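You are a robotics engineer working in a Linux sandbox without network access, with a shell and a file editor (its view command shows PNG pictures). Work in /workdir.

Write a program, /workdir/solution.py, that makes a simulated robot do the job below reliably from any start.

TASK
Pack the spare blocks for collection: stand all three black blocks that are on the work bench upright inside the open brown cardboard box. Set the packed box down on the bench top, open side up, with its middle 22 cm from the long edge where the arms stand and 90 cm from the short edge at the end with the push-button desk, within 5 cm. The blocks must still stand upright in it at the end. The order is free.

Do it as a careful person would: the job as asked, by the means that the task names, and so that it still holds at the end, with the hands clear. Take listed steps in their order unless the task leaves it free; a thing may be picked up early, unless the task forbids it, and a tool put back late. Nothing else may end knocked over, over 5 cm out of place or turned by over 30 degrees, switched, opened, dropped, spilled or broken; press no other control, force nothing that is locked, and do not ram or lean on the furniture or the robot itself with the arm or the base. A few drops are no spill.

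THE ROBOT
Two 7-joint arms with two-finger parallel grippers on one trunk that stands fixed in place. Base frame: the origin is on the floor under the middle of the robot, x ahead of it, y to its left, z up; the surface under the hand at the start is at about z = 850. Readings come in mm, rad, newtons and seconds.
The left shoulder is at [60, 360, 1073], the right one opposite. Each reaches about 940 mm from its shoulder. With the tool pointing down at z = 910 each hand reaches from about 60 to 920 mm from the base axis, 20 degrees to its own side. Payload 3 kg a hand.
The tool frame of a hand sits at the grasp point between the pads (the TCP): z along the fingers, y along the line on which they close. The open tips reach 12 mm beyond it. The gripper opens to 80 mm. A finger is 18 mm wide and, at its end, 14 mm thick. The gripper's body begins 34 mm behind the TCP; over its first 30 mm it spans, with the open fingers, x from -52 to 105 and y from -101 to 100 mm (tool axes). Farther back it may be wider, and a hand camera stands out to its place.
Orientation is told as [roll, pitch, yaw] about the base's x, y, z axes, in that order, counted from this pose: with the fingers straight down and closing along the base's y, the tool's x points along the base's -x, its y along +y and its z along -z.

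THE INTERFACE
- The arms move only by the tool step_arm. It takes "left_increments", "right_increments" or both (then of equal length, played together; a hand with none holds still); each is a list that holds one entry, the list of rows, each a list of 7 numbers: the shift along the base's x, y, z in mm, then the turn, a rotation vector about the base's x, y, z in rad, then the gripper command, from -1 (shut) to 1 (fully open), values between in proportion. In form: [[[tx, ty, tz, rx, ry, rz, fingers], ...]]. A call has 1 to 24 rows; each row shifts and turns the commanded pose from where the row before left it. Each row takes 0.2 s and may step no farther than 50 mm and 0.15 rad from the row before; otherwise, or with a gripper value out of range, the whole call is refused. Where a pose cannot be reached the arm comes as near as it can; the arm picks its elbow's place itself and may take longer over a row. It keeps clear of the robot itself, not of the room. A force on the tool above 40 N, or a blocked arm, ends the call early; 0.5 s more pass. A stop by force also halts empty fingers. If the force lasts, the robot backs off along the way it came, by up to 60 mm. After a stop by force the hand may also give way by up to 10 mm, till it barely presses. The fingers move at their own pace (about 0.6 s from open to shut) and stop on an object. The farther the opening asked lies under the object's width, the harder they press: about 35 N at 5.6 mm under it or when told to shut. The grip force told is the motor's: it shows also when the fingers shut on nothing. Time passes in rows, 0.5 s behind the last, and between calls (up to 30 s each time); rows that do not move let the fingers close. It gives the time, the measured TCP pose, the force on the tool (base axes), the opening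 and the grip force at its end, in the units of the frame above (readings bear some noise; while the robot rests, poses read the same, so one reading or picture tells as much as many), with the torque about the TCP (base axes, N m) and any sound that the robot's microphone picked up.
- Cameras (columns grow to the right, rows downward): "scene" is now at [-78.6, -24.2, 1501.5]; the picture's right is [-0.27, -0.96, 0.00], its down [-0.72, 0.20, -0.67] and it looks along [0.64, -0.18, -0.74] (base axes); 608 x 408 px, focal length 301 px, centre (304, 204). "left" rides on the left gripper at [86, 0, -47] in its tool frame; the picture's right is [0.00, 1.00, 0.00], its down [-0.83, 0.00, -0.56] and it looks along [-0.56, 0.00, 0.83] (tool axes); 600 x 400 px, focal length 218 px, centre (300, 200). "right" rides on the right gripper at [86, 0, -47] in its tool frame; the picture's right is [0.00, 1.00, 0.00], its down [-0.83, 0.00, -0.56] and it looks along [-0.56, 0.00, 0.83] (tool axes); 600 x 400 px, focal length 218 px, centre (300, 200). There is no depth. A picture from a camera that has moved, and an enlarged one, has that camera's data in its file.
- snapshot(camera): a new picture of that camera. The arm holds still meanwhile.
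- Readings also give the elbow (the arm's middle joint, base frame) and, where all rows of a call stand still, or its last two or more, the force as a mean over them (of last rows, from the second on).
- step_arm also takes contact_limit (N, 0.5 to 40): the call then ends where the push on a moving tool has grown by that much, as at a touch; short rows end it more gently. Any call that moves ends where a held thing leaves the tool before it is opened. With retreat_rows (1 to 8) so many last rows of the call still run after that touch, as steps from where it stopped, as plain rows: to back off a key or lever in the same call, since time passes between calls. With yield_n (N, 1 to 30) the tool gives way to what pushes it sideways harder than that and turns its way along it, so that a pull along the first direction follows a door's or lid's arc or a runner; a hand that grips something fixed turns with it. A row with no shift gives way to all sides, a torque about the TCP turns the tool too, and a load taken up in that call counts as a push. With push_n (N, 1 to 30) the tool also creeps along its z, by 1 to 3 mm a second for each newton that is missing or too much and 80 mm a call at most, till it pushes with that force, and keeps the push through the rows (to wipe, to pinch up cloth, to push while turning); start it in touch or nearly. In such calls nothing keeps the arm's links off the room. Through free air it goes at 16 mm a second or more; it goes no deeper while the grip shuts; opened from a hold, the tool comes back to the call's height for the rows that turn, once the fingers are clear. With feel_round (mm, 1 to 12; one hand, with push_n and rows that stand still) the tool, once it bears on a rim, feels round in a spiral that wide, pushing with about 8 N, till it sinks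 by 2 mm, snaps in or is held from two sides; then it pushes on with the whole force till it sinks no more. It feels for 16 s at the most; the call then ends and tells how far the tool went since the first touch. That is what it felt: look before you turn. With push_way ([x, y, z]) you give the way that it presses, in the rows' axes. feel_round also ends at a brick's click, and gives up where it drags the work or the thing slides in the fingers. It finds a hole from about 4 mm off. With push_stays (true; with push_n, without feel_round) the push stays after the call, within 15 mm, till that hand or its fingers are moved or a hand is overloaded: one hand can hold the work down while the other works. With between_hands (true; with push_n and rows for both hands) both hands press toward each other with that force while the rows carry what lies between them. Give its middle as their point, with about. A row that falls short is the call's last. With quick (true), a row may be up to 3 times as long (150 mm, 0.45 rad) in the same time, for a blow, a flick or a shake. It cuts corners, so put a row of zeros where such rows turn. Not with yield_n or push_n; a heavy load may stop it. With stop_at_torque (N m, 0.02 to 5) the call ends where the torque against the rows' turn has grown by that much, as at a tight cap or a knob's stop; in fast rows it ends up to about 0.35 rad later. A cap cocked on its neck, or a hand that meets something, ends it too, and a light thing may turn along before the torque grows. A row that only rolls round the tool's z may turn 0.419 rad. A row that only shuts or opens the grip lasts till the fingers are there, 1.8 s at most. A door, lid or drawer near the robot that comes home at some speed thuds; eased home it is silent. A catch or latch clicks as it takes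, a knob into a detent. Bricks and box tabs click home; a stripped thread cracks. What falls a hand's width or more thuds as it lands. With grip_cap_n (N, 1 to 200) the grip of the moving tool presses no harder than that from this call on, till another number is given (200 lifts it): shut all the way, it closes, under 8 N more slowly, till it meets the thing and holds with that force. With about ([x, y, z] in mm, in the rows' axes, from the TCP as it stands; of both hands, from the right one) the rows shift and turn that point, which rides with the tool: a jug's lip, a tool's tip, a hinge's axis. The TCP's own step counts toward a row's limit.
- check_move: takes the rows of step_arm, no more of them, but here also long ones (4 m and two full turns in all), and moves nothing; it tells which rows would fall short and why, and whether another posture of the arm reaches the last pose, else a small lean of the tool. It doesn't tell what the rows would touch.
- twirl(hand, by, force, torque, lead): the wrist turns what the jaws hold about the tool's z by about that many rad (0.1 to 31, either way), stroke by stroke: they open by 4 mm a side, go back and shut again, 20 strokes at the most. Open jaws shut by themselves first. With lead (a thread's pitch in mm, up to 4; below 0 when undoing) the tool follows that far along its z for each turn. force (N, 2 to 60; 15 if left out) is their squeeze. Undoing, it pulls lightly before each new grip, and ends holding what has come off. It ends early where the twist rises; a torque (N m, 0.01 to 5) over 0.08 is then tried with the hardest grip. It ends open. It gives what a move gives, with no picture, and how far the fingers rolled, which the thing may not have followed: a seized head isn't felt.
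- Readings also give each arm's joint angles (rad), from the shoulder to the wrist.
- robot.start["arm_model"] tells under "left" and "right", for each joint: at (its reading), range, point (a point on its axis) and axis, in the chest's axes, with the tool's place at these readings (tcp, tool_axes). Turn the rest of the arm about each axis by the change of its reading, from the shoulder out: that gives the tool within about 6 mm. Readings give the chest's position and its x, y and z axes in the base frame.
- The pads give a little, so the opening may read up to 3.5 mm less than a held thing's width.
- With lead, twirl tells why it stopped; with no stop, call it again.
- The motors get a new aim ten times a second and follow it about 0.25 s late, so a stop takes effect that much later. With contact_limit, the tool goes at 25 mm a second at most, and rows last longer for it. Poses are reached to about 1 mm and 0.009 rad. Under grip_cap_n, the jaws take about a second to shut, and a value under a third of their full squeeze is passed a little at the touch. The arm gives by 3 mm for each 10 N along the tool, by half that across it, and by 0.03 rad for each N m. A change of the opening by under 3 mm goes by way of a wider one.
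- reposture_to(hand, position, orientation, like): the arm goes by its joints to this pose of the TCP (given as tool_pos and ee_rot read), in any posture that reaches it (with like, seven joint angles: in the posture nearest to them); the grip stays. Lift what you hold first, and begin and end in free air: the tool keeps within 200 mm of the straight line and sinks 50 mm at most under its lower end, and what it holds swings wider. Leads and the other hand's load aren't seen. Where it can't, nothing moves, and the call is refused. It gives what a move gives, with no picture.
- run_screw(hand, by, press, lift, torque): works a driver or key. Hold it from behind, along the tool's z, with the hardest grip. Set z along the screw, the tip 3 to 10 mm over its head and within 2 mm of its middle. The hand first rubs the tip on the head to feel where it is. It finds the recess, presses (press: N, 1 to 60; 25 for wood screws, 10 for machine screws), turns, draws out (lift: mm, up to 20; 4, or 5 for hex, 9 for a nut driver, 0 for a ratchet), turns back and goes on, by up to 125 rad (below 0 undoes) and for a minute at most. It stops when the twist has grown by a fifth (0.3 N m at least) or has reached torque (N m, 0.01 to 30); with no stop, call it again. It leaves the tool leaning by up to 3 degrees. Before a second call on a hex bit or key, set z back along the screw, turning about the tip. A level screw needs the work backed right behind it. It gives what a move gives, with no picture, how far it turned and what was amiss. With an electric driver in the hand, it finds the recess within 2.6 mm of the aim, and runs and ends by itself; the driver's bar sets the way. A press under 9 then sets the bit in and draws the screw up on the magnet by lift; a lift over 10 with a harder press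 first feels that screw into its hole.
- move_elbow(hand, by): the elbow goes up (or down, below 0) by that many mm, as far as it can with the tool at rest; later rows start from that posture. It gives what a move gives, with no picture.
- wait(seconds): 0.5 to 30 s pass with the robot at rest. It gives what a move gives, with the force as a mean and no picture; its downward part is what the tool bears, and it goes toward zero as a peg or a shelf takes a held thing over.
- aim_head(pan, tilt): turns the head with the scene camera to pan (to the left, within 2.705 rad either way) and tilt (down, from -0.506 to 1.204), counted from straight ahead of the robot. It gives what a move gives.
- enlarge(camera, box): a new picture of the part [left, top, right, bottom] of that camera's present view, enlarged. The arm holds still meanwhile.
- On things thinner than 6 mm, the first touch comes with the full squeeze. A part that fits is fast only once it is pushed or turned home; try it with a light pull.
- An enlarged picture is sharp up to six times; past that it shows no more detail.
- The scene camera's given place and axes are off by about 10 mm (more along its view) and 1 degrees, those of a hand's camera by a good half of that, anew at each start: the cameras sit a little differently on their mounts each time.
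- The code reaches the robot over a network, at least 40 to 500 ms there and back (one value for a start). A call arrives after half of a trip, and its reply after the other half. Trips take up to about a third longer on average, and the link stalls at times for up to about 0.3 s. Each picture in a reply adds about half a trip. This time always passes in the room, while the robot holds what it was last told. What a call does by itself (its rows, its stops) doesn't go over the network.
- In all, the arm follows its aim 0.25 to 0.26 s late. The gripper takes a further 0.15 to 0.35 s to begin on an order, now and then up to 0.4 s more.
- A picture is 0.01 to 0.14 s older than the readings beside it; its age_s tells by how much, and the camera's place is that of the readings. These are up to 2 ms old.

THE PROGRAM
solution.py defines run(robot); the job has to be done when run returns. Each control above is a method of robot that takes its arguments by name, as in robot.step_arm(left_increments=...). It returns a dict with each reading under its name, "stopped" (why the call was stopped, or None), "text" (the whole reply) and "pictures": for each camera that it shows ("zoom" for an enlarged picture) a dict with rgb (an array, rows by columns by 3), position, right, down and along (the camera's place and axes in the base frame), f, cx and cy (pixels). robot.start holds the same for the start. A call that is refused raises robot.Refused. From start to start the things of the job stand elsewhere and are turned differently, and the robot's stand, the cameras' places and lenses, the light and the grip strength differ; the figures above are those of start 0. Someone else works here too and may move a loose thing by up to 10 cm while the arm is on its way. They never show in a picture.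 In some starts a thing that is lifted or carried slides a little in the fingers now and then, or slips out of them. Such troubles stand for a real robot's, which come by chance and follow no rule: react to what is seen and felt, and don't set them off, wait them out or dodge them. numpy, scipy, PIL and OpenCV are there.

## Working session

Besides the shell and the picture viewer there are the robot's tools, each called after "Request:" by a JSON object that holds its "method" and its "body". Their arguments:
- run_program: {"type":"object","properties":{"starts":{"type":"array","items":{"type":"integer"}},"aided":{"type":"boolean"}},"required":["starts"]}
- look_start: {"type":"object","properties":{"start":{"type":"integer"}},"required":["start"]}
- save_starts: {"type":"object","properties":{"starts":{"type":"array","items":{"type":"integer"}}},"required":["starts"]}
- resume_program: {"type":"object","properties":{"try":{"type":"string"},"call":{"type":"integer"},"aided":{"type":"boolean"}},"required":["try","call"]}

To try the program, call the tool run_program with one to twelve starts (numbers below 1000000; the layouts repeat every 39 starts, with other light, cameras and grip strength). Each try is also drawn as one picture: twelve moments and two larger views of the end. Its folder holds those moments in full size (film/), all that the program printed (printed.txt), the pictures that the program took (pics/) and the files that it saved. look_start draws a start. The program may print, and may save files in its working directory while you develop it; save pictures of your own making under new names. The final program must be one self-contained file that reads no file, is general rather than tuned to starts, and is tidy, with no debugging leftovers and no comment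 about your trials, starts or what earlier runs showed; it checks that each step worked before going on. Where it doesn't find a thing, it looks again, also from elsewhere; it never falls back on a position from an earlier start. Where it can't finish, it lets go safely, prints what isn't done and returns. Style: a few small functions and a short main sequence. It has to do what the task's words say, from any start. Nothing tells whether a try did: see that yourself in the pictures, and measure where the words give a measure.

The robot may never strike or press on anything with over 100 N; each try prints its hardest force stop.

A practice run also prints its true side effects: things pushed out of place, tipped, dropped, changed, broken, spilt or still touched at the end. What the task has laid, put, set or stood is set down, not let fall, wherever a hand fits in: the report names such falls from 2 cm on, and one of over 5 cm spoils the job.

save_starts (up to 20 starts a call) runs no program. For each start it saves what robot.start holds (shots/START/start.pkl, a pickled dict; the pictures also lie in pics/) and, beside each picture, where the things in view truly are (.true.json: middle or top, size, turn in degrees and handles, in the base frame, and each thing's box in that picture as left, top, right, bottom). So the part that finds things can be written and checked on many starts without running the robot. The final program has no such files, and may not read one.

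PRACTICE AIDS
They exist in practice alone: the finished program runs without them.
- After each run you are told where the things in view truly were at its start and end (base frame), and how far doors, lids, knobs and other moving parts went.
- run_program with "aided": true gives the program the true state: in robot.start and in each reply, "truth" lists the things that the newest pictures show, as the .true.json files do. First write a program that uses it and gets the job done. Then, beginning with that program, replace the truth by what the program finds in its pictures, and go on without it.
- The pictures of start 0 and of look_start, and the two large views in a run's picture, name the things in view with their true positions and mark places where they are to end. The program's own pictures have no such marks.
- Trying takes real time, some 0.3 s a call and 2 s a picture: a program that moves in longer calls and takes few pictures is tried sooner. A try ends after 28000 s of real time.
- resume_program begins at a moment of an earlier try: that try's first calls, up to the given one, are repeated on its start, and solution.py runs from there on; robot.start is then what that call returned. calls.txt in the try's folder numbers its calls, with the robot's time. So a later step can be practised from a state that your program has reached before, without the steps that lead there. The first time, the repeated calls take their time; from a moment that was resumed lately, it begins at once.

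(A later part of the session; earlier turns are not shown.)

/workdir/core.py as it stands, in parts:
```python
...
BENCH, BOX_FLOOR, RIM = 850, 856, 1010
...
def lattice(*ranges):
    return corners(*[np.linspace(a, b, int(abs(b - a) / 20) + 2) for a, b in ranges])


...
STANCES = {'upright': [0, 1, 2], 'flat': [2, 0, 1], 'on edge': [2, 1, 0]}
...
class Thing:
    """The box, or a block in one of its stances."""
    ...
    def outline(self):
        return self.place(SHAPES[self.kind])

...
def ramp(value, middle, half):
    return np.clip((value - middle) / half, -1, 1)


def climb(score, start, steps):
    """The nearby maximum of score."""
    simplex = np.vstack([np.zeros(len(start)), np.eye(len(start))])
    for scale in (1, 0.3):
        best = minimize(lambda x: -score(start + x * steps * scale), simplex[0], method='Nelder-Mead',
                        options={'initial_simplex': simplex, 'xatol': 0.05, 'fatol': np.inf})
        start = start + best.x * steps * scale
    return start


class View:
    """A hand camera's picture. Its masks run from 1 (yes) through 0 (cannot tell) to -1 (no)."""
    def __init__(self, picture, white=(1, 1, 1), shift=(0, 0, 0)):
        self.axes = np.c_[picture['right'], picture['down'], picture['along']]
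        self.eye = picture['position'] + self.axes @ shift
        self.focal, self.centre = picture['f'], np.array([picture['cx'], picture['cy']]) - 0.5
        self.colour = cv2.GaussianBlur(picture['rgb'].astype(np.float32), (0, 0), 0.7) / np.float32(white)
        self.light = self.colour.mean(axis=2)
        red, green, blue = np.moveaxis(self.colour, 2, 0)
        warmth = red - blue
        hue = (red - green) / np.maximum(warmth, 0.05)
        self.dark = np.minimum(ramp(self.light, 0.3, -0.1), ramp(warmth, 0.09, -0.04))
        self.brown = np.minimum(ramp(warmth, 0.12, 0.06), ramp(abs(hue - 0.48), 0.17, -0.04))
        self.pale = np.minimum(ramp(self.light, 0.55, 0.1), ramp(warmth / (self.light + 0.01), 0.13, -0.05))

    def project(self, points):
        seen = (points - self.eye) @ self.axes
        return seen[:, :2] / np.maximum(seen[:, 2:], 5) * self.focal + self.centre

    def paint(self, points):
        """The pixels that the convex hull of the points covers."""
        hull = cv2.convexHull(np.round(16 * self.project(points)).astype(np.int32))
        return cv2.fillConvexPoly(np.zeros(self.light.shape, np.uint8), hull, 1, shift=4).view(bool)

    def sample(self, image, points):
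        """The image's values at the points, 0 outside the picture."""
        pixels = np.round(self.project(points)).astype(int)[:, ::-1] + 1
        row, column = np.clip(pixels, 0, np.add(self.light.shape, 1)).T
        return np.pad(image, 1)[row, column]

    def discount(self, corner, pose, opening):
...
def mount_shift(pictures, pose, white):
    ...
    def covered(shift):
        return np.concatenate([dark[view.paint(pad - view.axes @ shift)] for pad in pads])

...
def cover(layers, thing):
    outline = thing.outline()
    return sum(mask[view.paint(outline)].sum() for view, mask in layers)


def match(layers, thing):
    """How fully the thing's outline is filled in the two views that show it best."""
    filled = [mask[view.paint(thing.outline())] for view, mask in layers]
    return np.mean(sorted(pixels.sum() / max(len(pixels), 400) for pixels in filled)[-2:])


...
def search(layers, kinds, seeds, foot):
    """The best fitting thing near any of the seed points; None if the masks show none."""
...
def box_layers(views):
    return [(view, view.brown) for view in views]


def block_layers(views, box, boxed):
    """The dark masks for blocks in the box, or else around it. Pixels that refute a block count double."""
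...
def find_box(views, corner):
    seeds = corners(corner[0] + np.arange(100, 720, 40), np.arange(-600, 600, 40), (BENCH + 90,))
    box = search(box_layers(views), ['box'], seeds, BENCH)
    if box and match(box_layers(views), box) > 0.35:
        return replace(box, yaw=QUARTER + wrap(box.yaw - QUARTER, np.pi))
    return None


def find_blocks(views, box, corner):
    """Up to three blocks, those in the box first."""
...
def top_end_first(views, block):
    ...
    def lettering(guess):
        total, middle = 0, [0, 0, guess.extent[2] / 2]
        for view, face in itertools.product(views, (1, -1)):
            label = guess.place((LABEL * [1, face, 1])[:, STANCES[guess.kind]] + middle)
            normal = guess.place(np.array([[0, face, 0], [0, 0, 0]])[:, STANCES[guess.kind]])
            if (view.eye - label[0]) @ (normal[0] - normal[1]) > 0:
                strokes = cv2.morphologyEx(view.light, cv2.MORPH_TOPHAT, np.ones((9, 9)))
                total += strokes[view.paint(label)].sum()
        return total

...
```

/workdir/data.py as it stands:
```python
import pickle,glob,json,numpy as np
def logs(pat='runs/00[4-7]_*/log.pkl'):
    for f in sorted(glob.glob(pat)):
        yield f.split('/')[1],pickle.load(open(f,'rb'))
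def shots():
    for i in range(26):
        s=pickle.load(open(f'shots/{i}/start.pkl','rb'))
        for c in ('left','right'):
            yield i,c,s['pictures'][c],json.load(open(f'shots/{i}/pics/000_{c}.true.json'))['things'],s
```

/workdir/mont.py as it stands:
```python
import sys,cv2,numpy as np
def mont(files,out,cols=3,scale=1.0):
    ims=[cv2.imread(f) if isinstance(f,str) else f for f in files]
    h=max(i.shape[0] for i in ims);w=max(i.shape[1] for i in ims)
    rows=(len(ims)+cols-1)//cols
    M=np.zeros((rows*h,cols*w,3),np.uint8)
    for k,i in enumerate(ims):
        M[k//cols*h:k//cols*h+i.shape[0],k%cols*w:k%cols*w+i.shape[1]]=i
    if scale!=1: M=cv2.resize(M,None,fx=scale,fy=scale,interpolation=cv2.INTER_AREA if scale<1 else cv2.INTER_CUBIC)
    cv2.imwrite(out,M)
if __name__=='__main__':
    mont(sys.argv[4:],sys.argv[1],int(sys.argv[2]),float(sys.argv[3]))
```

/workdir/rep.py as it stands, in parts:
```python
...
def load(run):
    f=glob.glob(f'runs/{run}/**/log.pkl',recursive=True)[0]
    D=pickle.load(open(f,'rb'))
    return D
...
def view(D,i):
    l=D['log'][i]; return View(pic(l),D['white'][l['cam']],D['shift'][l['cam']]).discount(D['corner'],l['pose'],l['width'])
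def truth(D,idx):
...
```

```bash
cd /workdir; python - <<'E'
import data,numpy as np
for name,L in data.logs():
    print(name,[(l['cam'][0],l['tag'],sum(1 for t in l['truth'] if t['name']=='black block' and t['foot_top_z'][0]>853 and t['foot_top_z'][0]<860)) for l in L])
print(L[0]['pic'].keys(),L[0]['pic']['rgb'].shape,L[0]['pose'])
E
```

```text
004_start0 [('l', 'survey', 0), ('r', 'survey', 0), ('l', 'survey', 0), ('r', 'survey', 0), ('l', 'survey', 0), ('r', 'survey', 0), ('l', 'survey', 0), ('r', 'survey', 0), ('l', 'survey', 0), ('r', 'survey', 0), ('s', 'survey', 0), ('l', 'box', 0), ('l', 'box', 0), ('l', 'box', 0), ('l', 'grip', 0), ('s', 'lift', 0), ('s', 'lift', 0), ('s', 'lift', 0), ('l', 'box', 0)]
004_start24 [('l', 'survey', 0), ('r', 'survey', 0), ('l', 'survey', 0), ('r', 'survey', 0), ('l', 'survey', 0), ('r', 'survey', 0), ('l', 'survey', 0), ('r', 'survey', 0), ('l', 'survey', 0), ('r', 'survey', 0), ('s', 'survey', 0), ('r', 'box', 0), ('r', 'box', 0), ('r', 'box', 0), ('r', 'grip', 0), ('s', 'lift', 0), ('s', 'lift', 0), ('s', 'lift', 0), ('r', 'box', 0)]
005_start1 [('l', 'corner', 0), ('r', 'corner', 0), ('l', 'over', 0), ('r', 'over', 0), ('r', 'hover', 0), ('r', 'held', 0), ('r', 'held', 0), ('l', 'over', 0), ('r', 'over', 0), ('l', 'wall', 0), ('l', 'boxheld', 0), ('l', 'over', 0), ('r', 'over', 0), ('l', 'top', 0), ('l', 'hover', 0), ('l', 'held', 0), ('l', 'held', 0), ('l', 'held', 0), ('l', 'over', 1), ('r', 'over', 1), ('r', 'top', 1), ('r', 'hover', 1), ('r', 'held', 1), ('r', 'held', 1), ('r', 'held', 1), ('l', 'over', 2), ('r', 'over', 2), ('r', 'top', 2), ('r', 'hover', 2), ('r', 'held', 2), ('r', 'held', 2), ('r', 'held', 2), ('l', 'over', 3), ('r', 'over', 3), ('l', 'wall', 3), ('r', 'wall', 3), ('r', 'boxheld', 0), ('l', 'over',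 3), ('r', 'over', 3), ('r', 'top', 3)]
005_start25 [('l', 'corner', 0), ('r', 'corner', 0), ('l', 'over', 0), ('r', 'over', 0), ('r', 'hover', 0), ('r', 'held', 0), ('r', 'held', 0), ('l', 'over', 0), ('r', 'over', 0)]
007_start1 [('l', 'corner', 0), ('r', 'corner', 0), ('l', 'over', 0), ('r', 'over', 0), ('r', 'hover', 0), ('r', 'held', 0), ('l', 'over', 0), ('r', 'over', 0), ('r', 'hover', 0), ('r', 'held', 0), ('r', 'held', 0), ('l', 'over', 0), ('r', 'over', 0), ('l', 'wall', 0), ('l', 'boxheld', 0), ('l', 'over', 0), ('r', 'over', 0), ('r', 'top', 0), ('l', 'hover', 0), ('l', 'held', 0), ('l', 'held', 0), ('l', 'held', 0), ('l', 'over', 1), ('r', 'over', 1), ('r', 'top', 1), ('r', 'hover', 1), ('r', 'held', 1), ('r', 'held', 1), ('r', 'held', 1), ('l', 'over', 2), ('r', 'over', 2), ('r', 'top', 2), ('r', 'hover', 2), ('r', 'held', 2), ('r', 'held', 2), ('r', 'held', 2), ('l', 'over', 3), ('r', 'over', 3), ('l', 'wall', 3), ('r', 'wall', 3), ('r', 'boxheld', 0), ('l', 'over', 3), ('r', 'over', 3), ('r', 'top', 3)]
007_start2 [('l', 'corner', 0), ('r', 'corner', 0), ('l', 'over', 0), ('r', 'over', 0), ('r', 'hover', 0), ('r', 'held', 0), ('r', 'held', 0), ('l', 'over', 0), ('r', 'over', 0), ('l', 'hover', 0), ('l', 'held', 0), ('l', 'held', 0), ('l', 'over', 0), ('r', 'over', 0), ('l', 'wall', 0), ('l', 'boxheld', 0), ('l', 'over', 0), ('r', 'over', 0), ('l', 'top', 0), ('l', 'hover', 0), ('l', 'held', 0), ('l', 'held', 0), ('l', 'held', 0), ('l', 'over', 1), ('r', 'over', 1), ('l', 'top', 1), ('r', 'hover', 1), ('r', 'held', 1), ('r', 'held', 1), ('r', 'held', 1), ('l', 'over', 2), ('r', 'over', 2), ('l', 'top', 2), ('r', 'hover', 2), ('r', 'held', 2), ('r', 'held', 2), ('r', 'held', 2), ('l', 'over', 3), ('r', 'over', 3), ('l', 'wall', 3), ('r', 'wall', 3), ('r', 'boxheld',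 0), ('l', 'over', 3), ('r', 'over', 3), ('r', 'top', 3)]
007_start25 [('l', 'corner', 0), ('r', 'corner', 0), ('l', 'over', 0), ('r', 'over', 0), ('r', 'hover', 0), ('r', 'held', 0), ('r', 'held', 0), ('l', 'over', 0), ('r', 'over', 0), ('r', 'hover', 0), ('r', 'held', 0), ('r', 'held', 0)]
007_start3 [('l', 'corner', 0), ('r', 'corner', 0), ('l', 'over', 0), ('r', 'over', 0), ('l', 'hover', 0), ('l', 'held', 0), ('l', 'over', 0), ('r', 'over', 0), ('r', 'hover', 0), ('r', 'held', 0), ('l', 'over', 0), ('r', 'over', 0), ('r', 'hover', 0), ('r', 'held', 0), ('l', 'over', 0), ('r', 'over', 0), ('r', 'hover', 0), ('r', 'held', 0), ('l', 'over', 0), ('r', 'over', 0), ('r', 'top', 0)]
007_start4 [('l', 'corner', 0), ('r', 'corner', 0), ('l', 'over', 0), ('r', 'over', 0), ('r', 'hover', 0), ('r', 'held', 0), ('r', 'held', 0), ('l', 'over', 0), ('r', 'over', 0), ('l', 'hover', 0), ('l', 'held', 0), ('l', 'over', 0), ('r', 'over', 0), ('r', 'top', 0)]
007_start5 [('l', 'corner', 0), ('r', 'corner', 0), ('l', 'over', 0), ('r', 'over', 0), ('r', 'hover', 0), ('r', 'held', 0), ('r', 'held', 0), ('l', 'over', 0), ('r', 'over', 0), ('l', 'hover', 0), ('l', 'held', 0), ('l', 'held', 0), ('l', 'over', 0), ('r', 'over', 0), ('r', 'wall', 0), ('r', 'boxheld', 0), ('l', 'over', 0), ('r', 'over', 0), ('r', 'top', 0), ('l', 'hover', 0), ('l', 'held', 0), ('l', 'held', 0), ('l', 'held', 0), ('l', 'over', 1), ('r', 'over', 1), ('r', 'top', 1), ('l', 'hover', 1), ('l', 'held', 1), ('l', 'held', 1), ('l', 'held', 1), ('l', 'over', 2), ('r', 'over', 2), ('r', 'top', 2), ('r', 'hover', 2), ('r', 'held', 2), ('r', 'held', 2), ('r', 'held', 2), ('l', 'over', 3), ('r', 'over', 3), ('l', 'wall', 3), ('r', 'wall', 3), ('r', 'boxheld', 0), ('l', 'over', 3), ('r', 'over', 3), ('r', 'top', 3)]
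dict_keys(['position', 'right', 'down', 'along', 'f', 'cx', 'cy', 'age_s', 'rgb']) (400, 600, 3) [ 4.0030e+02  7.0000e+02  1.2308e+03 -2.0000e-03  2.9900e-01 -2.0000e-03]
```

```bash
cd /workdir; cat > t.py <<'E'
from rep import *
import data
out=[]
strip = lattice((380, 520), (-800, 800), (BENCH, BENCH))
for name,L in data.logs('runs/007_*/log.pkl'):
    white={}
    for l in L[:2]:
        v=View(l['pic']); c=np.array([v.sample(ch,strip) for ch in np.moveaxis(v.colour,2,0)]).T; white[l['cam']]=np.median(c[c.any(1)],axis=0)
    tops=[l for l in L if l['tag']=='top' and sum(1 for t in l['truth'] if t['name']=='black block' and 853<t['foot_top_z'][0]<860)>=2]
    for l in tops[-2:]:
        v=View(l['pic'],white[l['cam']])
        cr=lambda im: im[0:300,120:480]
        w=v.colour[...,0]-v.colour[...,2]
        cm=lambda a: cv2.applyColorMap((np.clip(a,0,1)*255).astype(np.uint8),cv2.COLORMAP_TURBO)
        out+= [cr(l['pic']['rgb'][:,:,::-1]),cr(cm(v.light)),cr(cm(w*4)),cr(cm(w/v.light)),cr(np.dstack([((v.dark+1)*127).astype(np.uint8)]*3))]
mont(out,'v/a.png',5)
E
python t.py
```

```text
(no output)
```

View /workdir/v/a.png

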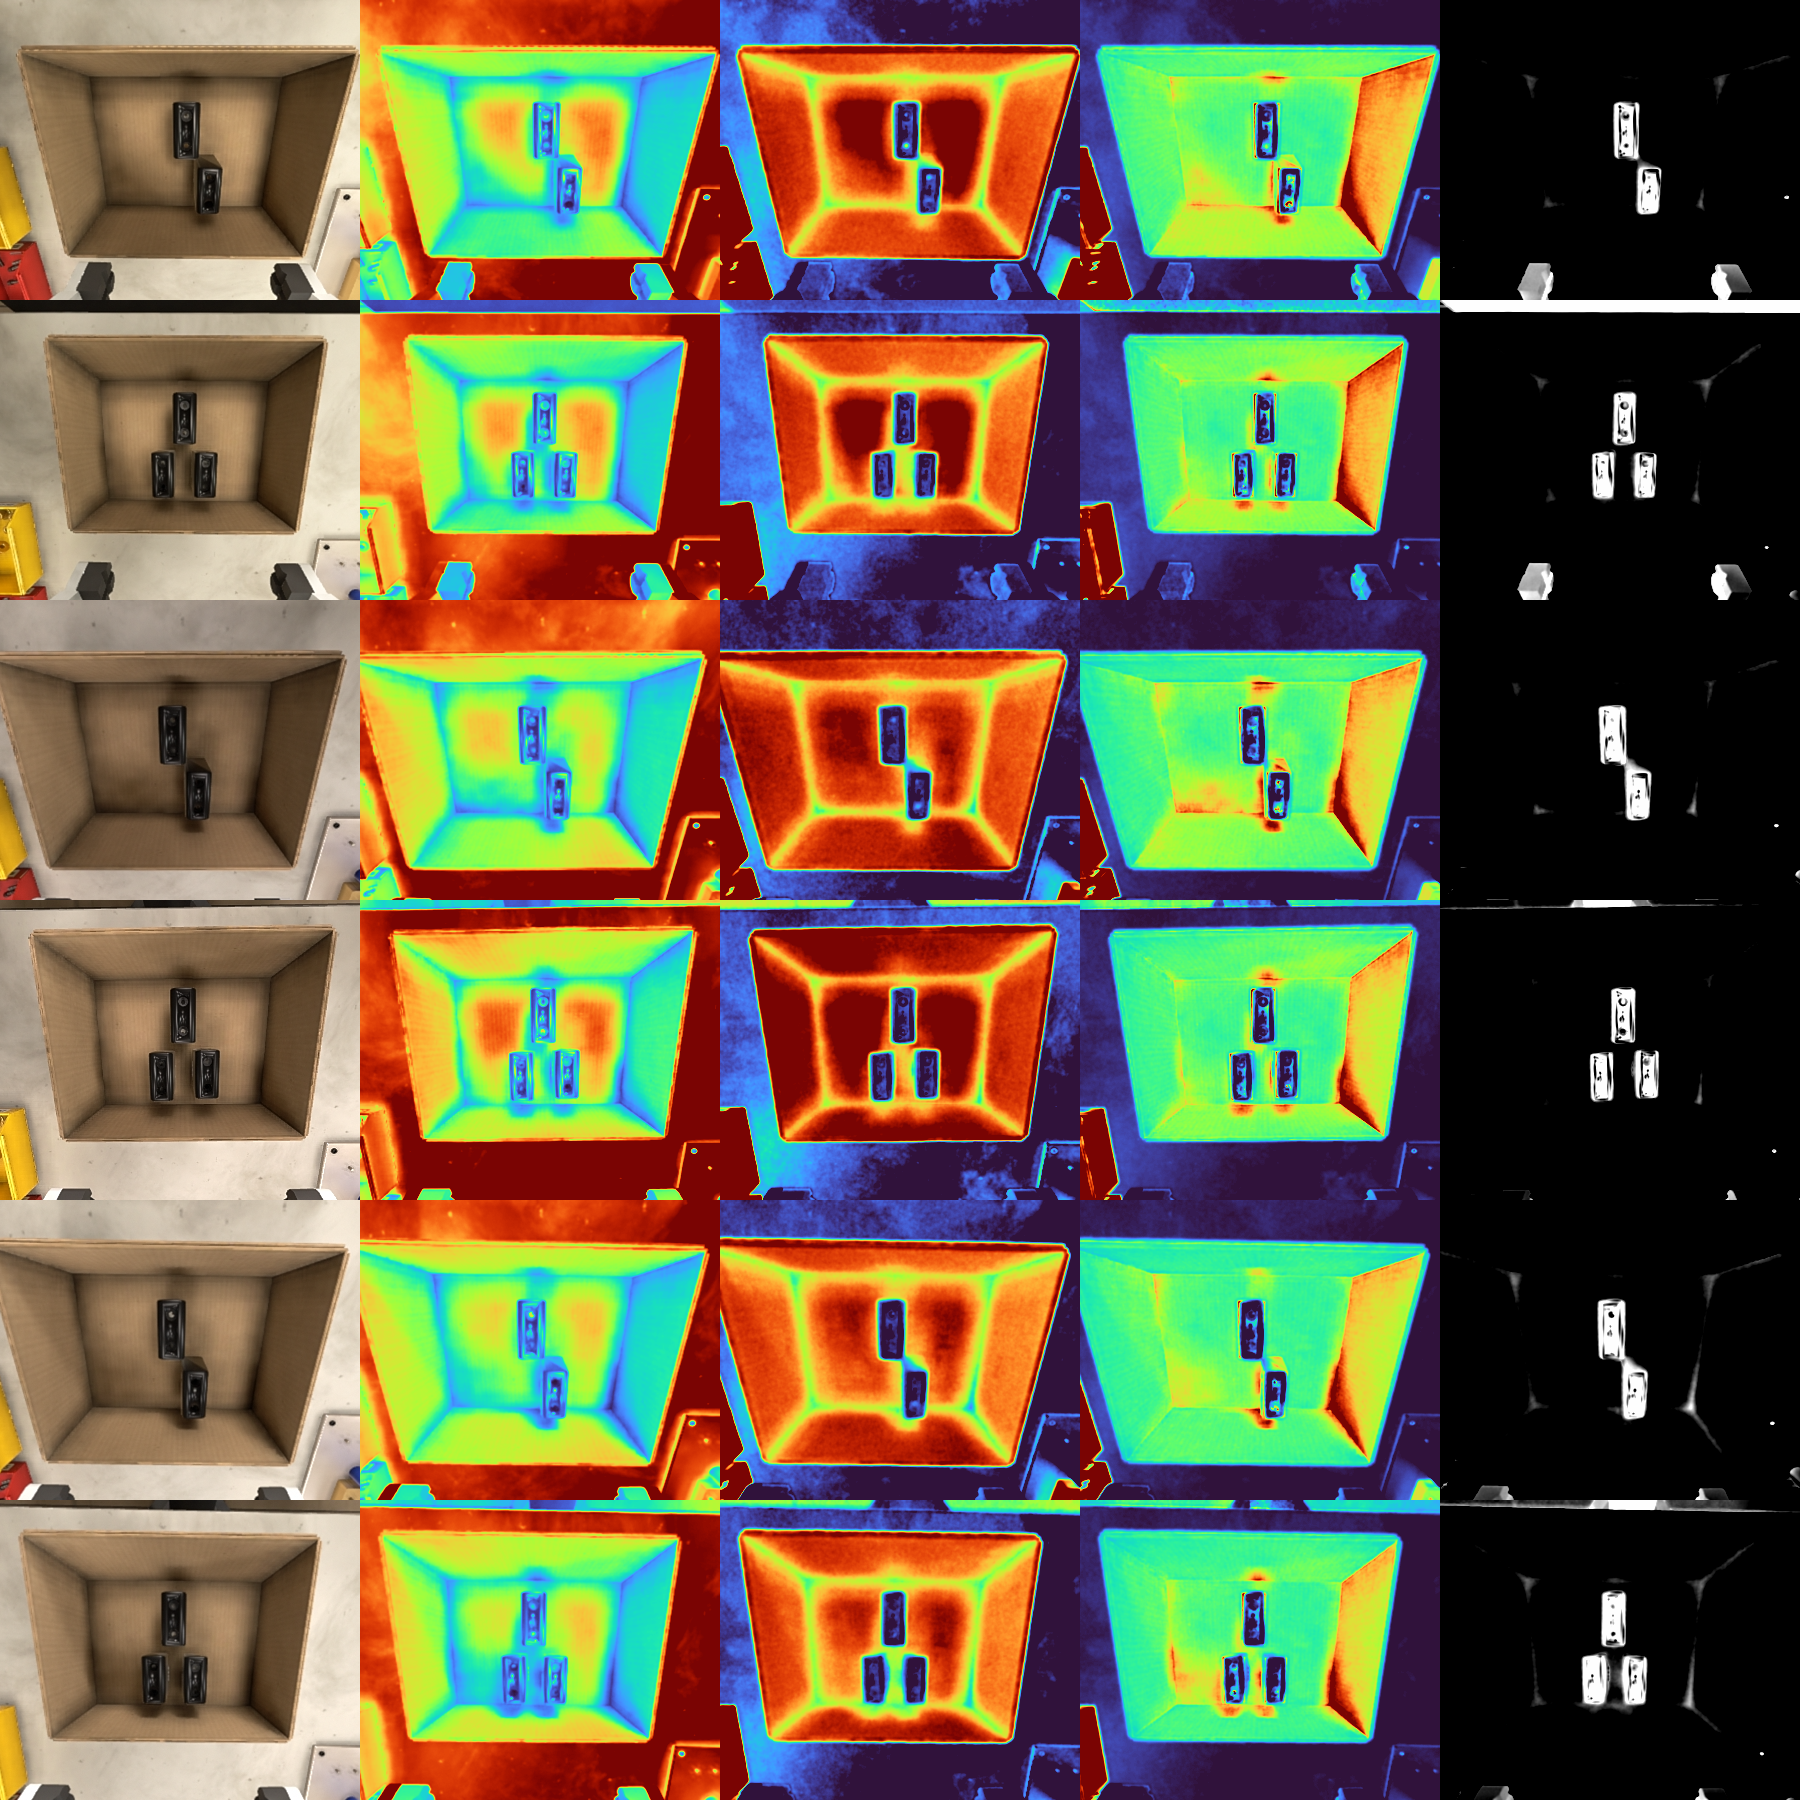

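```bash
cd /workdir; python - <<'E'
s=open('core.py').read()
s=s.replace("""        self.dark = np.minimum(ramp(self.light, 0.3, -0.1), ramp(warmth, 0.09, -0.04))
""","""        matt = cv2.morphologyEx(self.light, cv2.MORPH_OPEN, np.ones((3, 3)))
        self.dark = np.minimum(np.interp(matt, (0.25, 0.38, 0.5, 0.7), (1, 0.4, 0, -1)),
                               np.interp(warmth, (0.05, 0.09, 0.12, 0.16), (1, 0, -0.2, -1)))
""")
open('core.py','w').write(s)
E
cat > t.py <<'E'
from rep import *
for run in ('012_start0','012_start2'):
    D=load(run); idx=range(6,10)
    box,T=truth(D,idx); B=[Thing('upright',*t['centre'][:2],np.radians(t['yaw'])) for t in T]
    V=[view(D,i) for i in idx]
    t0=time.process_time(); bx=find_box(V[:2],D['corner']); print(bx,box,match(box_layers(V[:2]),bx),time.process_time()-t0)
    t0=time.process_time(); F=find_blocks(V,box,D['corner']); print(time.process_time()-t0)
    L=block_layers(V,box,False)
    print(B); print(F,[match(L,b) for b in F])
    for b in F: print([(k,round(cover(L,search(L,[k],np.array([[b.x+dx,b.y+dy,875] for dx in (-12,0,12) for dy in (-12,0,12)]),BENCH)))) for k in STANCES])
E
python t.py
```

```text
<box 750 11 32> <box 751 17 -148> 0.47864747 0.263008551
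5.647325954
[<upright 377 217 18>, <upright 335 -4 124>, <upright 428 -347 17>]
[<upright 421 -351 16>, <upright 334 -7 119>, <upright 379 213 25>] [np.float64(0.8699401764271308), np.float64(0.6221884176994856), np.float64(0.4875594927255854)]
[('upright', 2448), ('flat', 166), ('on edge', 1471)]
[('upright', 2846), ('flat', -139), ('on edge', 2384)]
[('upright', 2568), ('flat', 1006), ('on edge', 2053)]
<box 741 27 82> <box 736 21 81> 0.6052889 0.18049472499999908
6.786853233
[<upright 417 170 -98>, <upright 321 -64 -89>, <upright 455 -165 -67>]
[<upright 458 -161 115>, <upright 415 174 76>, <upright 324 -60 96>] [np.float64(0.8584487314106276), np.float64(0.715821744413065), np.float64(0.6180157079689781)]
[('upright', 6456), ('flat', 906), ('on edge', 4641)]
[('upright', 2581), ('flat', -1463), ('on edge', 1480)]
[('upright', 2821), ('flat', -624), ('on edge', 2327)]
```

```bash
cd /workdir; python - <<'E'
s=open('core.py').read()
s=s.replace('''    def paint(self, points):
        """The pixels that the convex hull of the points covers."""
        hull = cv2.convexHull(np.round(16 * self.project(points)).astype(np.int32))
        return cv2.fillConvexPoly(np.zeros(self.light.shape, np.uint8), hull, 1, shift=4).view(bool)
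''','''    def paint(self, points):
        """The pixels that the convex hull of the points covers."""
        return hull_mask(self.project(points), self.light.shape)

    def within(self, image, points):
        """The image's values inside the convex hull of the points."""
        pixels = self.project(points)
        (left, top), (right, bottom) = np.maximum([pixels.min(axis=0), pixels.max(axis=0) + 2], 0).astype(int)
        part = image[top:bottom, left:right]
        return part[hull_mask(pixels - [left, top], part.shape)] if part.size else np.zeros(0)
''')
s=s.replace('''def climb(score''','''def hull_mask(pixels, shape):
    hull = cv2.convexHull(np.round(16 * pixels).astype(np.int32))
    return cv2.fillConvexPoly(np.zeros(shape, np.uint8), hull, 1, shift=4).view(bool)


def climb(score''')
s=s.replace("dark[view.paint(pad - view.axes @ shift)]","view.within(dark, pad - view.axes @ shift)")
s=s.replace("mask[view.paint(outline)].sum()","view.within(mask, outline).sum()")
s=s.replace("mask[view.paint(thing.outline())] for","view.within(mask, thing.outline()) for")
s=s.replace("strokes[view.paint(label)].sum()","view.within(strokes, label).sum()")
open('core.py','w').write(s)
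E
python t.py; cat core.py tail.py > solution.py
```

```text
<box 750 11 32> <box 751 17 -148> 0.47864747 0.11611700199999997
2.2218075630000005
[<upright 377 217 18>, <upright 335 -4 124>, <upright 428 -347 17>]
[<upright 421 -351 16>, <upright 334 -7 119>, <upright 379 213 25>] [np.float64(0.8699401764271308), np.float64(0.6221884176994856), np.float64(0.4875594927255854)]
[('upright', 2448), ('flat', 166), ('on edge', 1471)]
[('upright', 2846), ('flat', -139), ('on edge', 2384)]
[('upright', 2568), ('flat', 1006), ('on edge', 2053)]
<box 741 27 82> <box 736 21 81> 0.6052889 0.08241321000000035
3.475588337999999
[<upright 417 170 -98>, <upright 321 -64 -89>, <upright 455 -165 -67>]
[<upright 458 -161 115>, <upright 415 174 76>, <upright 324 -60 96>] [np.float64(0.8584487314106276), np.float64(0.715821744413065), np.float64(0.6180157079689781)]
[('upright', 6456), ('flat', 906), ('on edge', 4641)]
[('upright', 2581), ('flat', -1463), ('on edge', 1480)]
[('upright', 2821), ('flat', -624), ('on edge', 2327)]
```

Request:
{"method": "run_program", "body": {"starts": [0,2,5], "aided": true}}

```text
start 0: the program ran to its end; ended at 2542 s after 1451 calls; force stops 0; side effects: block tipped; picture: runs/013_start0/film.png
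truly, at the start (base frame, mm): black block middle [377.0, 217.0, 898.0], turned 18.0 degrees; ship carton top [751.0, 17.0, 856.0], turned -148.0 degrees; black block middle [335.0, -4.0, 898.0], turned 124.0 degrees; black block middle [428.0, -347.0, 898.0], turned 17.0 degrees; open cardboard box middle [748.0, 18.0, 930.0], turned -148.0 degrees; work bench top [710.0, 150.0, 850.0], turned -90.0 degrees; pivot bush middle [652.0, -392.0, 863.0], turned -90.0 degrees; plug gauge middle [626.0, 416.0, 856.0], turned -78.0 degrees; pivot bush middle [678.0, -408.0, 863.0], turned -50.0 degrees; pivot bush middle [648.0, -422.0, 863.0], turned -70.0 degrees; parts bin middle [710.0, -420.0, 885.0], turned -90.0 degrees; pivot bush middle [677.0, -453.0, 864.0], turned -76.0 degrees; pivot bush middle [724.0, -439.0, 864.0], turned 34.0 degrees; line start button middle [725.0, -575.0, 943.0], slid to -0.0 (shut 0.0, open 4.0)
truly, at the end (base frame, mm): black block middle [497.0, -392.0, 898.0], turned 0.0 degrees; black block middle [496.0, 347.0, 868.0], turned 150.0 degrees; black block middle [494.0, -666.0, 898.0], turned -152.0 degrees; open cardboard box middle [583.0, -52.0, 930.0], turned 90.0 degrees; work bench top [710.0, 150.0, 850.0], turned -90.0 degrees; stop button middle [725.0, -670.0, 943.0], slid to -0.0 (shut 0.0, open 4.0); oil cup middle [610.0, -820.0, 885.0], turned -90.0 degrees; reset button middle [725.0, -765.0, 943.0], slid to -0.0 (shut 0.0, open 4.0); emergency stop button middle [725.0, -862.0, 965.0], slid to 0.0 (shut 0.0, open 7.0); pivot bush middle [677.0, -453.0, 864.0], turned -76.0 degrees; near belt button middle [815.0, -670.0, 943.0], slid to -0.0 (shut 0.0, open 4.0); pivot bush middle [678.0, -408.0, 863.0],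 turned -50.0 degrees; pivot bush middle [724.0, -439.0, 864.0], turned 34.0 degrees; parts bin middle [710.0, -420.0, 885.0], turned -90.0 degrees; ram switch middle [900.0, -670.0, 947.0], turned to -40.0 degrees (shut -40.0, open 40.0); air valve lever middle [590.0, -1009.0, 849.0], turned to 0.0 degrees (shut 0.0, open 90.0)
truly, parts that move: line start button slides from 0 (shut) to 4 (open) mm: -0 at the start, -0 to -0 on the way, -0 at the end; stop button slides from 0 (shut) to 4 (open) mm: -0 at the start, -0 to -0 on the way, -0 at the end; parts scale tare button slides from 0 (shut) to 2 (open) mm: -0 at the start, -0 to -0 on the way, -0 at the end; reset button slides from 0 (shut) to 4 (open) mm: -0 at the start, -0 to -0 on the way, -0 at the end; emergency stop button slides from 0 (shut) to 7 (open) mm: 0 at the start, 0 to 0 on the way, 0 at the end; top bench drawer slides from 0 (shut) to 420 (open) mm: 0 at the start, 0 to 0 on the way, 0 at the end; far belt button slides from 0 (shut) to 4 (open) mm: -0 at the start, -0 to -0 on the way, -0 at the end; line direction switch turns from -40 (shut) to 40 (open) degrees: -40 at the start, -40 to -40 on the way, -40 at the end
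55 90> [<flat 494 -665 298>, <upright 495 -396 1>] | box [-0.  -0.9] -0.4; [-1.8 -3.9] 1; WRONG flat [581.0, -56.0, 874.0] yaw 14.0 tilt 90 z [856.0, 892.0]; [-5.7 -3.1] -2 cpu 8.9
2425s #420   MOVE <flat 494 -665 298> [right a0 h22 t0 p0.00] -> <flat 500 -662 -60> lift 20
2461s #426 SURVEY <box 580 -54 89> [<upright 494 -395 179>, <flat 493 -666 298>, <flat 580 -56 282 in>] | box [ 0.1 -0.1] -0.8; [-2.7 -3.4] -1; [-1.1  0.1] -2; [-6.  -4.3] -2 cpu 2.8
2461s #426   MOVE <flat 580 -56 282 in> [left a0 h22 t0 p0.00] -> <flat 500 358 60> lift 190
2508s #434 SURVEY <box 580 -53 89> [<upright 494 -397 -6>, <flat 493 -665 298>, <flat 499 347 63>] | box [0.1 0.8] -1.0; [-3.3 -4.5] -6; [2.5 0.3] 3; [-6.1 -3.1] -2 cpu 4.7
2508s #434   MOVE <flat 493 -665 298> [right a27 h25 t0 p0.79] -> <upright 493 -665 388> lift 40
2542s #436   at [(array([ 490.2, -658.5, 1079.8,   -0. ,   -0.8,   -1.1]), 80.2)] 
Not done: the blocks are not all packed, or the box is not at its place.
2542s #436 END cpu 387

start 2: the program ran to its end; ended at 2153 s after 1371 calls; force stops 0; side effects: none; picture: runs/013_start2/film.png
truly, at the start (base frame, mm): black block middle [417.0, 170.0, 898.0], turned -98.0 degrees; black block middle [321.0, -64.0, 898.0], turned -89.0 degrees; black block middle [455.0, -165.0, 898.0], turned -67.0 degrees; open cardboard box middle [739.0, 22.0, 930.0], turned 81.0 degrees; work bench top [710.0, 250.0, 850.0], turned -90.0 degrees; pivot bush middle [652.0, -292.0, 863.0], turned -90.0 degrees; pivot bush middle [678.0, -308.0, 863.0], turned -50.0 degrees; pivot bush middle [648.0, -322.0, 863.0], turned -70.0 degrees; parts bin middle [710.0, -320.0, 885.0], turned -90.0 degrees; pivot bush middle [722.0, -285.0, 864.0], turned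 -131.0 degrees; pivot bush middle [677.0, -353.0, 864.0], turned -76.0 degrees; pivot bush middle [724.0, -340.0, 864.0], turned 34.0 degrees; line start button middle [725.0, -475.0, 943.0], slid to -0.0 (shut 0.0, open 4.0); far belt button middle [815.0, -475.0, 943.0], slid to -0.0 (shut 0.0, open 4.0); cap screw middle [871.0, -308.0, 859.0], turned 20.0 degrees; cap screw middle [867.0, -354.0, 859.0], turned 94.0 degrees
truly, at the end (base frame, mm): black block middle [491.0, 105.0, 904.0], turned -167.0 degrees; black block middle [424.0, 76.0, 904.0], turned 14.0 degrees; black block middle [503.0, 71.0, 904.0], turned 13.0 degrees; open cardboard box middle [501.0, 82.0, 930.0], turned 98.0 degrees
truly, parts that move: line start button slides from 0 (shut) to 4 (open) mm: -0 at the start, -0 to -0 on the way, -0 at the end; far belt button slides from 0 (shut) to 4 (open) mm: -0 at the start, -0 to -0 on the way, -0 at the end; reset button slides from 0 (shut) to 4 (open) mm: -0 at the start, -0 to -0 on the way, -0 at the end; emergency stop button slides from 0 (shut) to 7 (open) mm: 0 at the start, 0 to 0 on the way, 0 at the end; parts scale tare button slides from 0 (shut) to 2 (open) mm: -0 at the start, -0 to -0 on the way, -0 at the end; stop button slides from 0 (shut) to 4 (open) mm: -0 at the start, -0 to -0 on the way, -0 at the end; air valve lever turns from 0 (shut) to 90 (open) degrees: 0 at the start, 0 to 0 on the way, 0 at the end; near belt button slides from 0 (shut) to 4 (open) mm: -0 at the start, -0 to -0 on the way, -0 at the end
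, 107.0, 904.0] yaw -167.0 tilt 0 z [856.0, 952.0]; [5.5 2.5] -2; WRONG upright [516.0, 72.0, 904.0] yaw 13.0 tilt 0 z [856.0, 952.0] cpu 6.5
2091s #360   DRAG <upright 513 92 -24 in> left 0 [512.6  92.4 965.    0.    0.   -0.2] [-17.1  -0.4]
2132s #368 SURVEY <box 500 83 99> [<upright 498 94 168 in>, <upright 429 79 12 in>] | box [2.4 2.8] 1.0; WRONG upright [491.0, 105.0, 904.0] yaw -167.0 tilt 0 z [856.0, 952.0]; [4.5 3.4] -2; WRONG upright [503.0, 71.0, 904.0] yaw 13.0 tilt 0 z [856.0, 952.0] cpu 7.6
2132s #368   MOVE <upright 498 94 168 in> [left a0 h74 t180 p0.00] -> <upright 536 124 189 in> lift 125
Looking again: the hand met something.
2148s #370   at [(array([501.2,  88.1, 964.4,   0. ,  -0. ,   1. ]), 80.2)] stopped in row 2 (left hand): the force on the tool changed by as much as was asked; the c
2153s #370   at [(array([ 499.3,   87.7, 1081. ,    0. ,   -0. ,    1. ]), 80.2)] 
Not done: the blocks are not all packed, or the box is not at its place.
2153s #370 END cpu 315

start 5: the program ran to its end; ended at 2266 s after 1279 calls; force stops 0; side effects: none; picture: runs/013_start5/film.png
truly, at the start (base frame, mm): black block middle [586.0, 299.0, 898.0], turned 50.0 degrees; ship carton top [787.0, -101.0, 856.0], turned 46.0 degrees; black block middle [484.0, 33.0, 898.0], turned 45.0 degrees; black block middle [449.0, -198.0, 898.0], turned -97.0 degrees; open cardboard box middle [790.0, -102.0, 930.0], turned 46.0 degrees; work bench top [710.0, 150.0, 850.0], turned -90.0 degrees; pivot bush middle [652.0, -392.0, 863.0], turned -90.0 degrees; pivot bush middle [678.0, -408.0, 863.0], turned -50.0 degrees; pivot bush middle [648.0, -422.0, 863.0], turned -70.0 degrees; parts bin middle [710.0, -420.0, 885.0], turned -90.0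 degrees; pivot bush middle [677.0, -453.0, 864.0], turned -76.0 degrees; pivot bush middle [724.0, -440.0, 864.0], turned 34.0 degrees; plug gauge middle [626.0, 489.0, 856.0], turned -78.0 degrees; line start button middle [725.0, -575.0, 943.0], slid to -0.0 (shut 0.0, open 4.0); cap screw middle [871.0, -408.0, 859.0], turned 20.0 degrees; parts scale tare button middle [644.0, 585.0, 869.0], slid to -0.0 (shut 0.0, open 2.0)
truly, at the end (base frame, mm): black block middle [586.0, 299.0, 898.0], turned 50.0 degrees; black block middle [538.0, -35.0, 904.0], turned -180.0 degrees; black block middle [468.0, 392.0, 898.0], turned -180.0 degrees; open cardboard box middle [572.0, -33.0, 930.0], turned 90.0 degrees; work bench top [710.0, 150.0, 850.0], turned -90.0 degrees; plug gauge middle [626.0, 489.0, 856.0], turned -78.0 degrees; parts scale middle [730.0, 640.0, 859.0], turned -90.0 degrees
truly, parts that move: line start button slides from 0 (shut) to 4 (open) mm: -0 at the start, -0 to -0 on the way, -0 at the end; parts scale tare button slides from 0 (shut) to 2 (open) mm: -0 at the start, -0 to -0 on the way, -0 at the end; stop button slides from 0 (shut) to 4 (open) mm: -0 at the start, -0 to -0 on the way, -0 at the end; reset button slides from 0 (shut) to 4 (open) mm: -0 at the start, -0 to -0 on the way, -0 at the end; emergency stop button slides from 0 (shut) to 7 (open) mm: 0 at the start, 0 to 0 on the way, 0 at the end; far belt button slides from 0 (shut) to 4 (open) mm: -0 at the start, -0 to -0 on the way, -0 at the end; line direction switch turns from -40 (shut) to 40 (open) degrees: -40 at the start, -40 to -40 on the way, -40 at the end; top bench drawer slides from 0 (shut) to 420 (open) mm: 0 at the start, 0 to 0 on the way, 0 at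 the end
470 392 0> lift 20
2163s #341 SURVEY <box 570 -33 90> [<upright 470 391 0>, <upright 588 296 58>, <upright 538 -35 1 in>] | box [1.2 1.6] -0.0; [ 1.7 -2.6] 8; [0.  0.3] 1; [ 0.9 -0.1] 0 cpu 2.9
2163s #341   MOVE <upright 470 391 0> [left a0 h74 t0 p0.00] -> <upright 470 392 0> lift 20
2199s #347 SURVEY <box 571 -34 90> [<upright 468 393 1>, <upright 588 294 58>, <upright 539 -35 2 in>] | box [2.2 1.4] -0.1; [ 2.1 -4.5] 8; [ 0.6 -0.2] 2; [ 0.9 -0.4] 1 cpu 3.5
2199s #347   MOVE <upright 468 393 1> [left a0 h74 t0 p0.00] -> <upright 470 392 0> lift 20
2236s #353 SURVEY <box 571 -34 90> [<upright 470 392 1>, <upright 589 297 58>, <upright 538 -35 0 in>] | box [1.8 1.3] -0.1; [ 2.5 -2.4] 8; [0.2 0.3] 0; [1.2 1. ] 1 cpu 2.2
2236s #353   MOVE <upright 470 392 1> [left a0 h74 t0 p0.00] -> <upright 470 392 0> lift 20
2266s #355   at [(array([ 468.9,  394. , 1080.4,    0. ,    0. ,   -0. ]), 80.3)] 
Not done: the blocks are not all packed, or the box is not at its place.
2266s #355 END cpu 227
```

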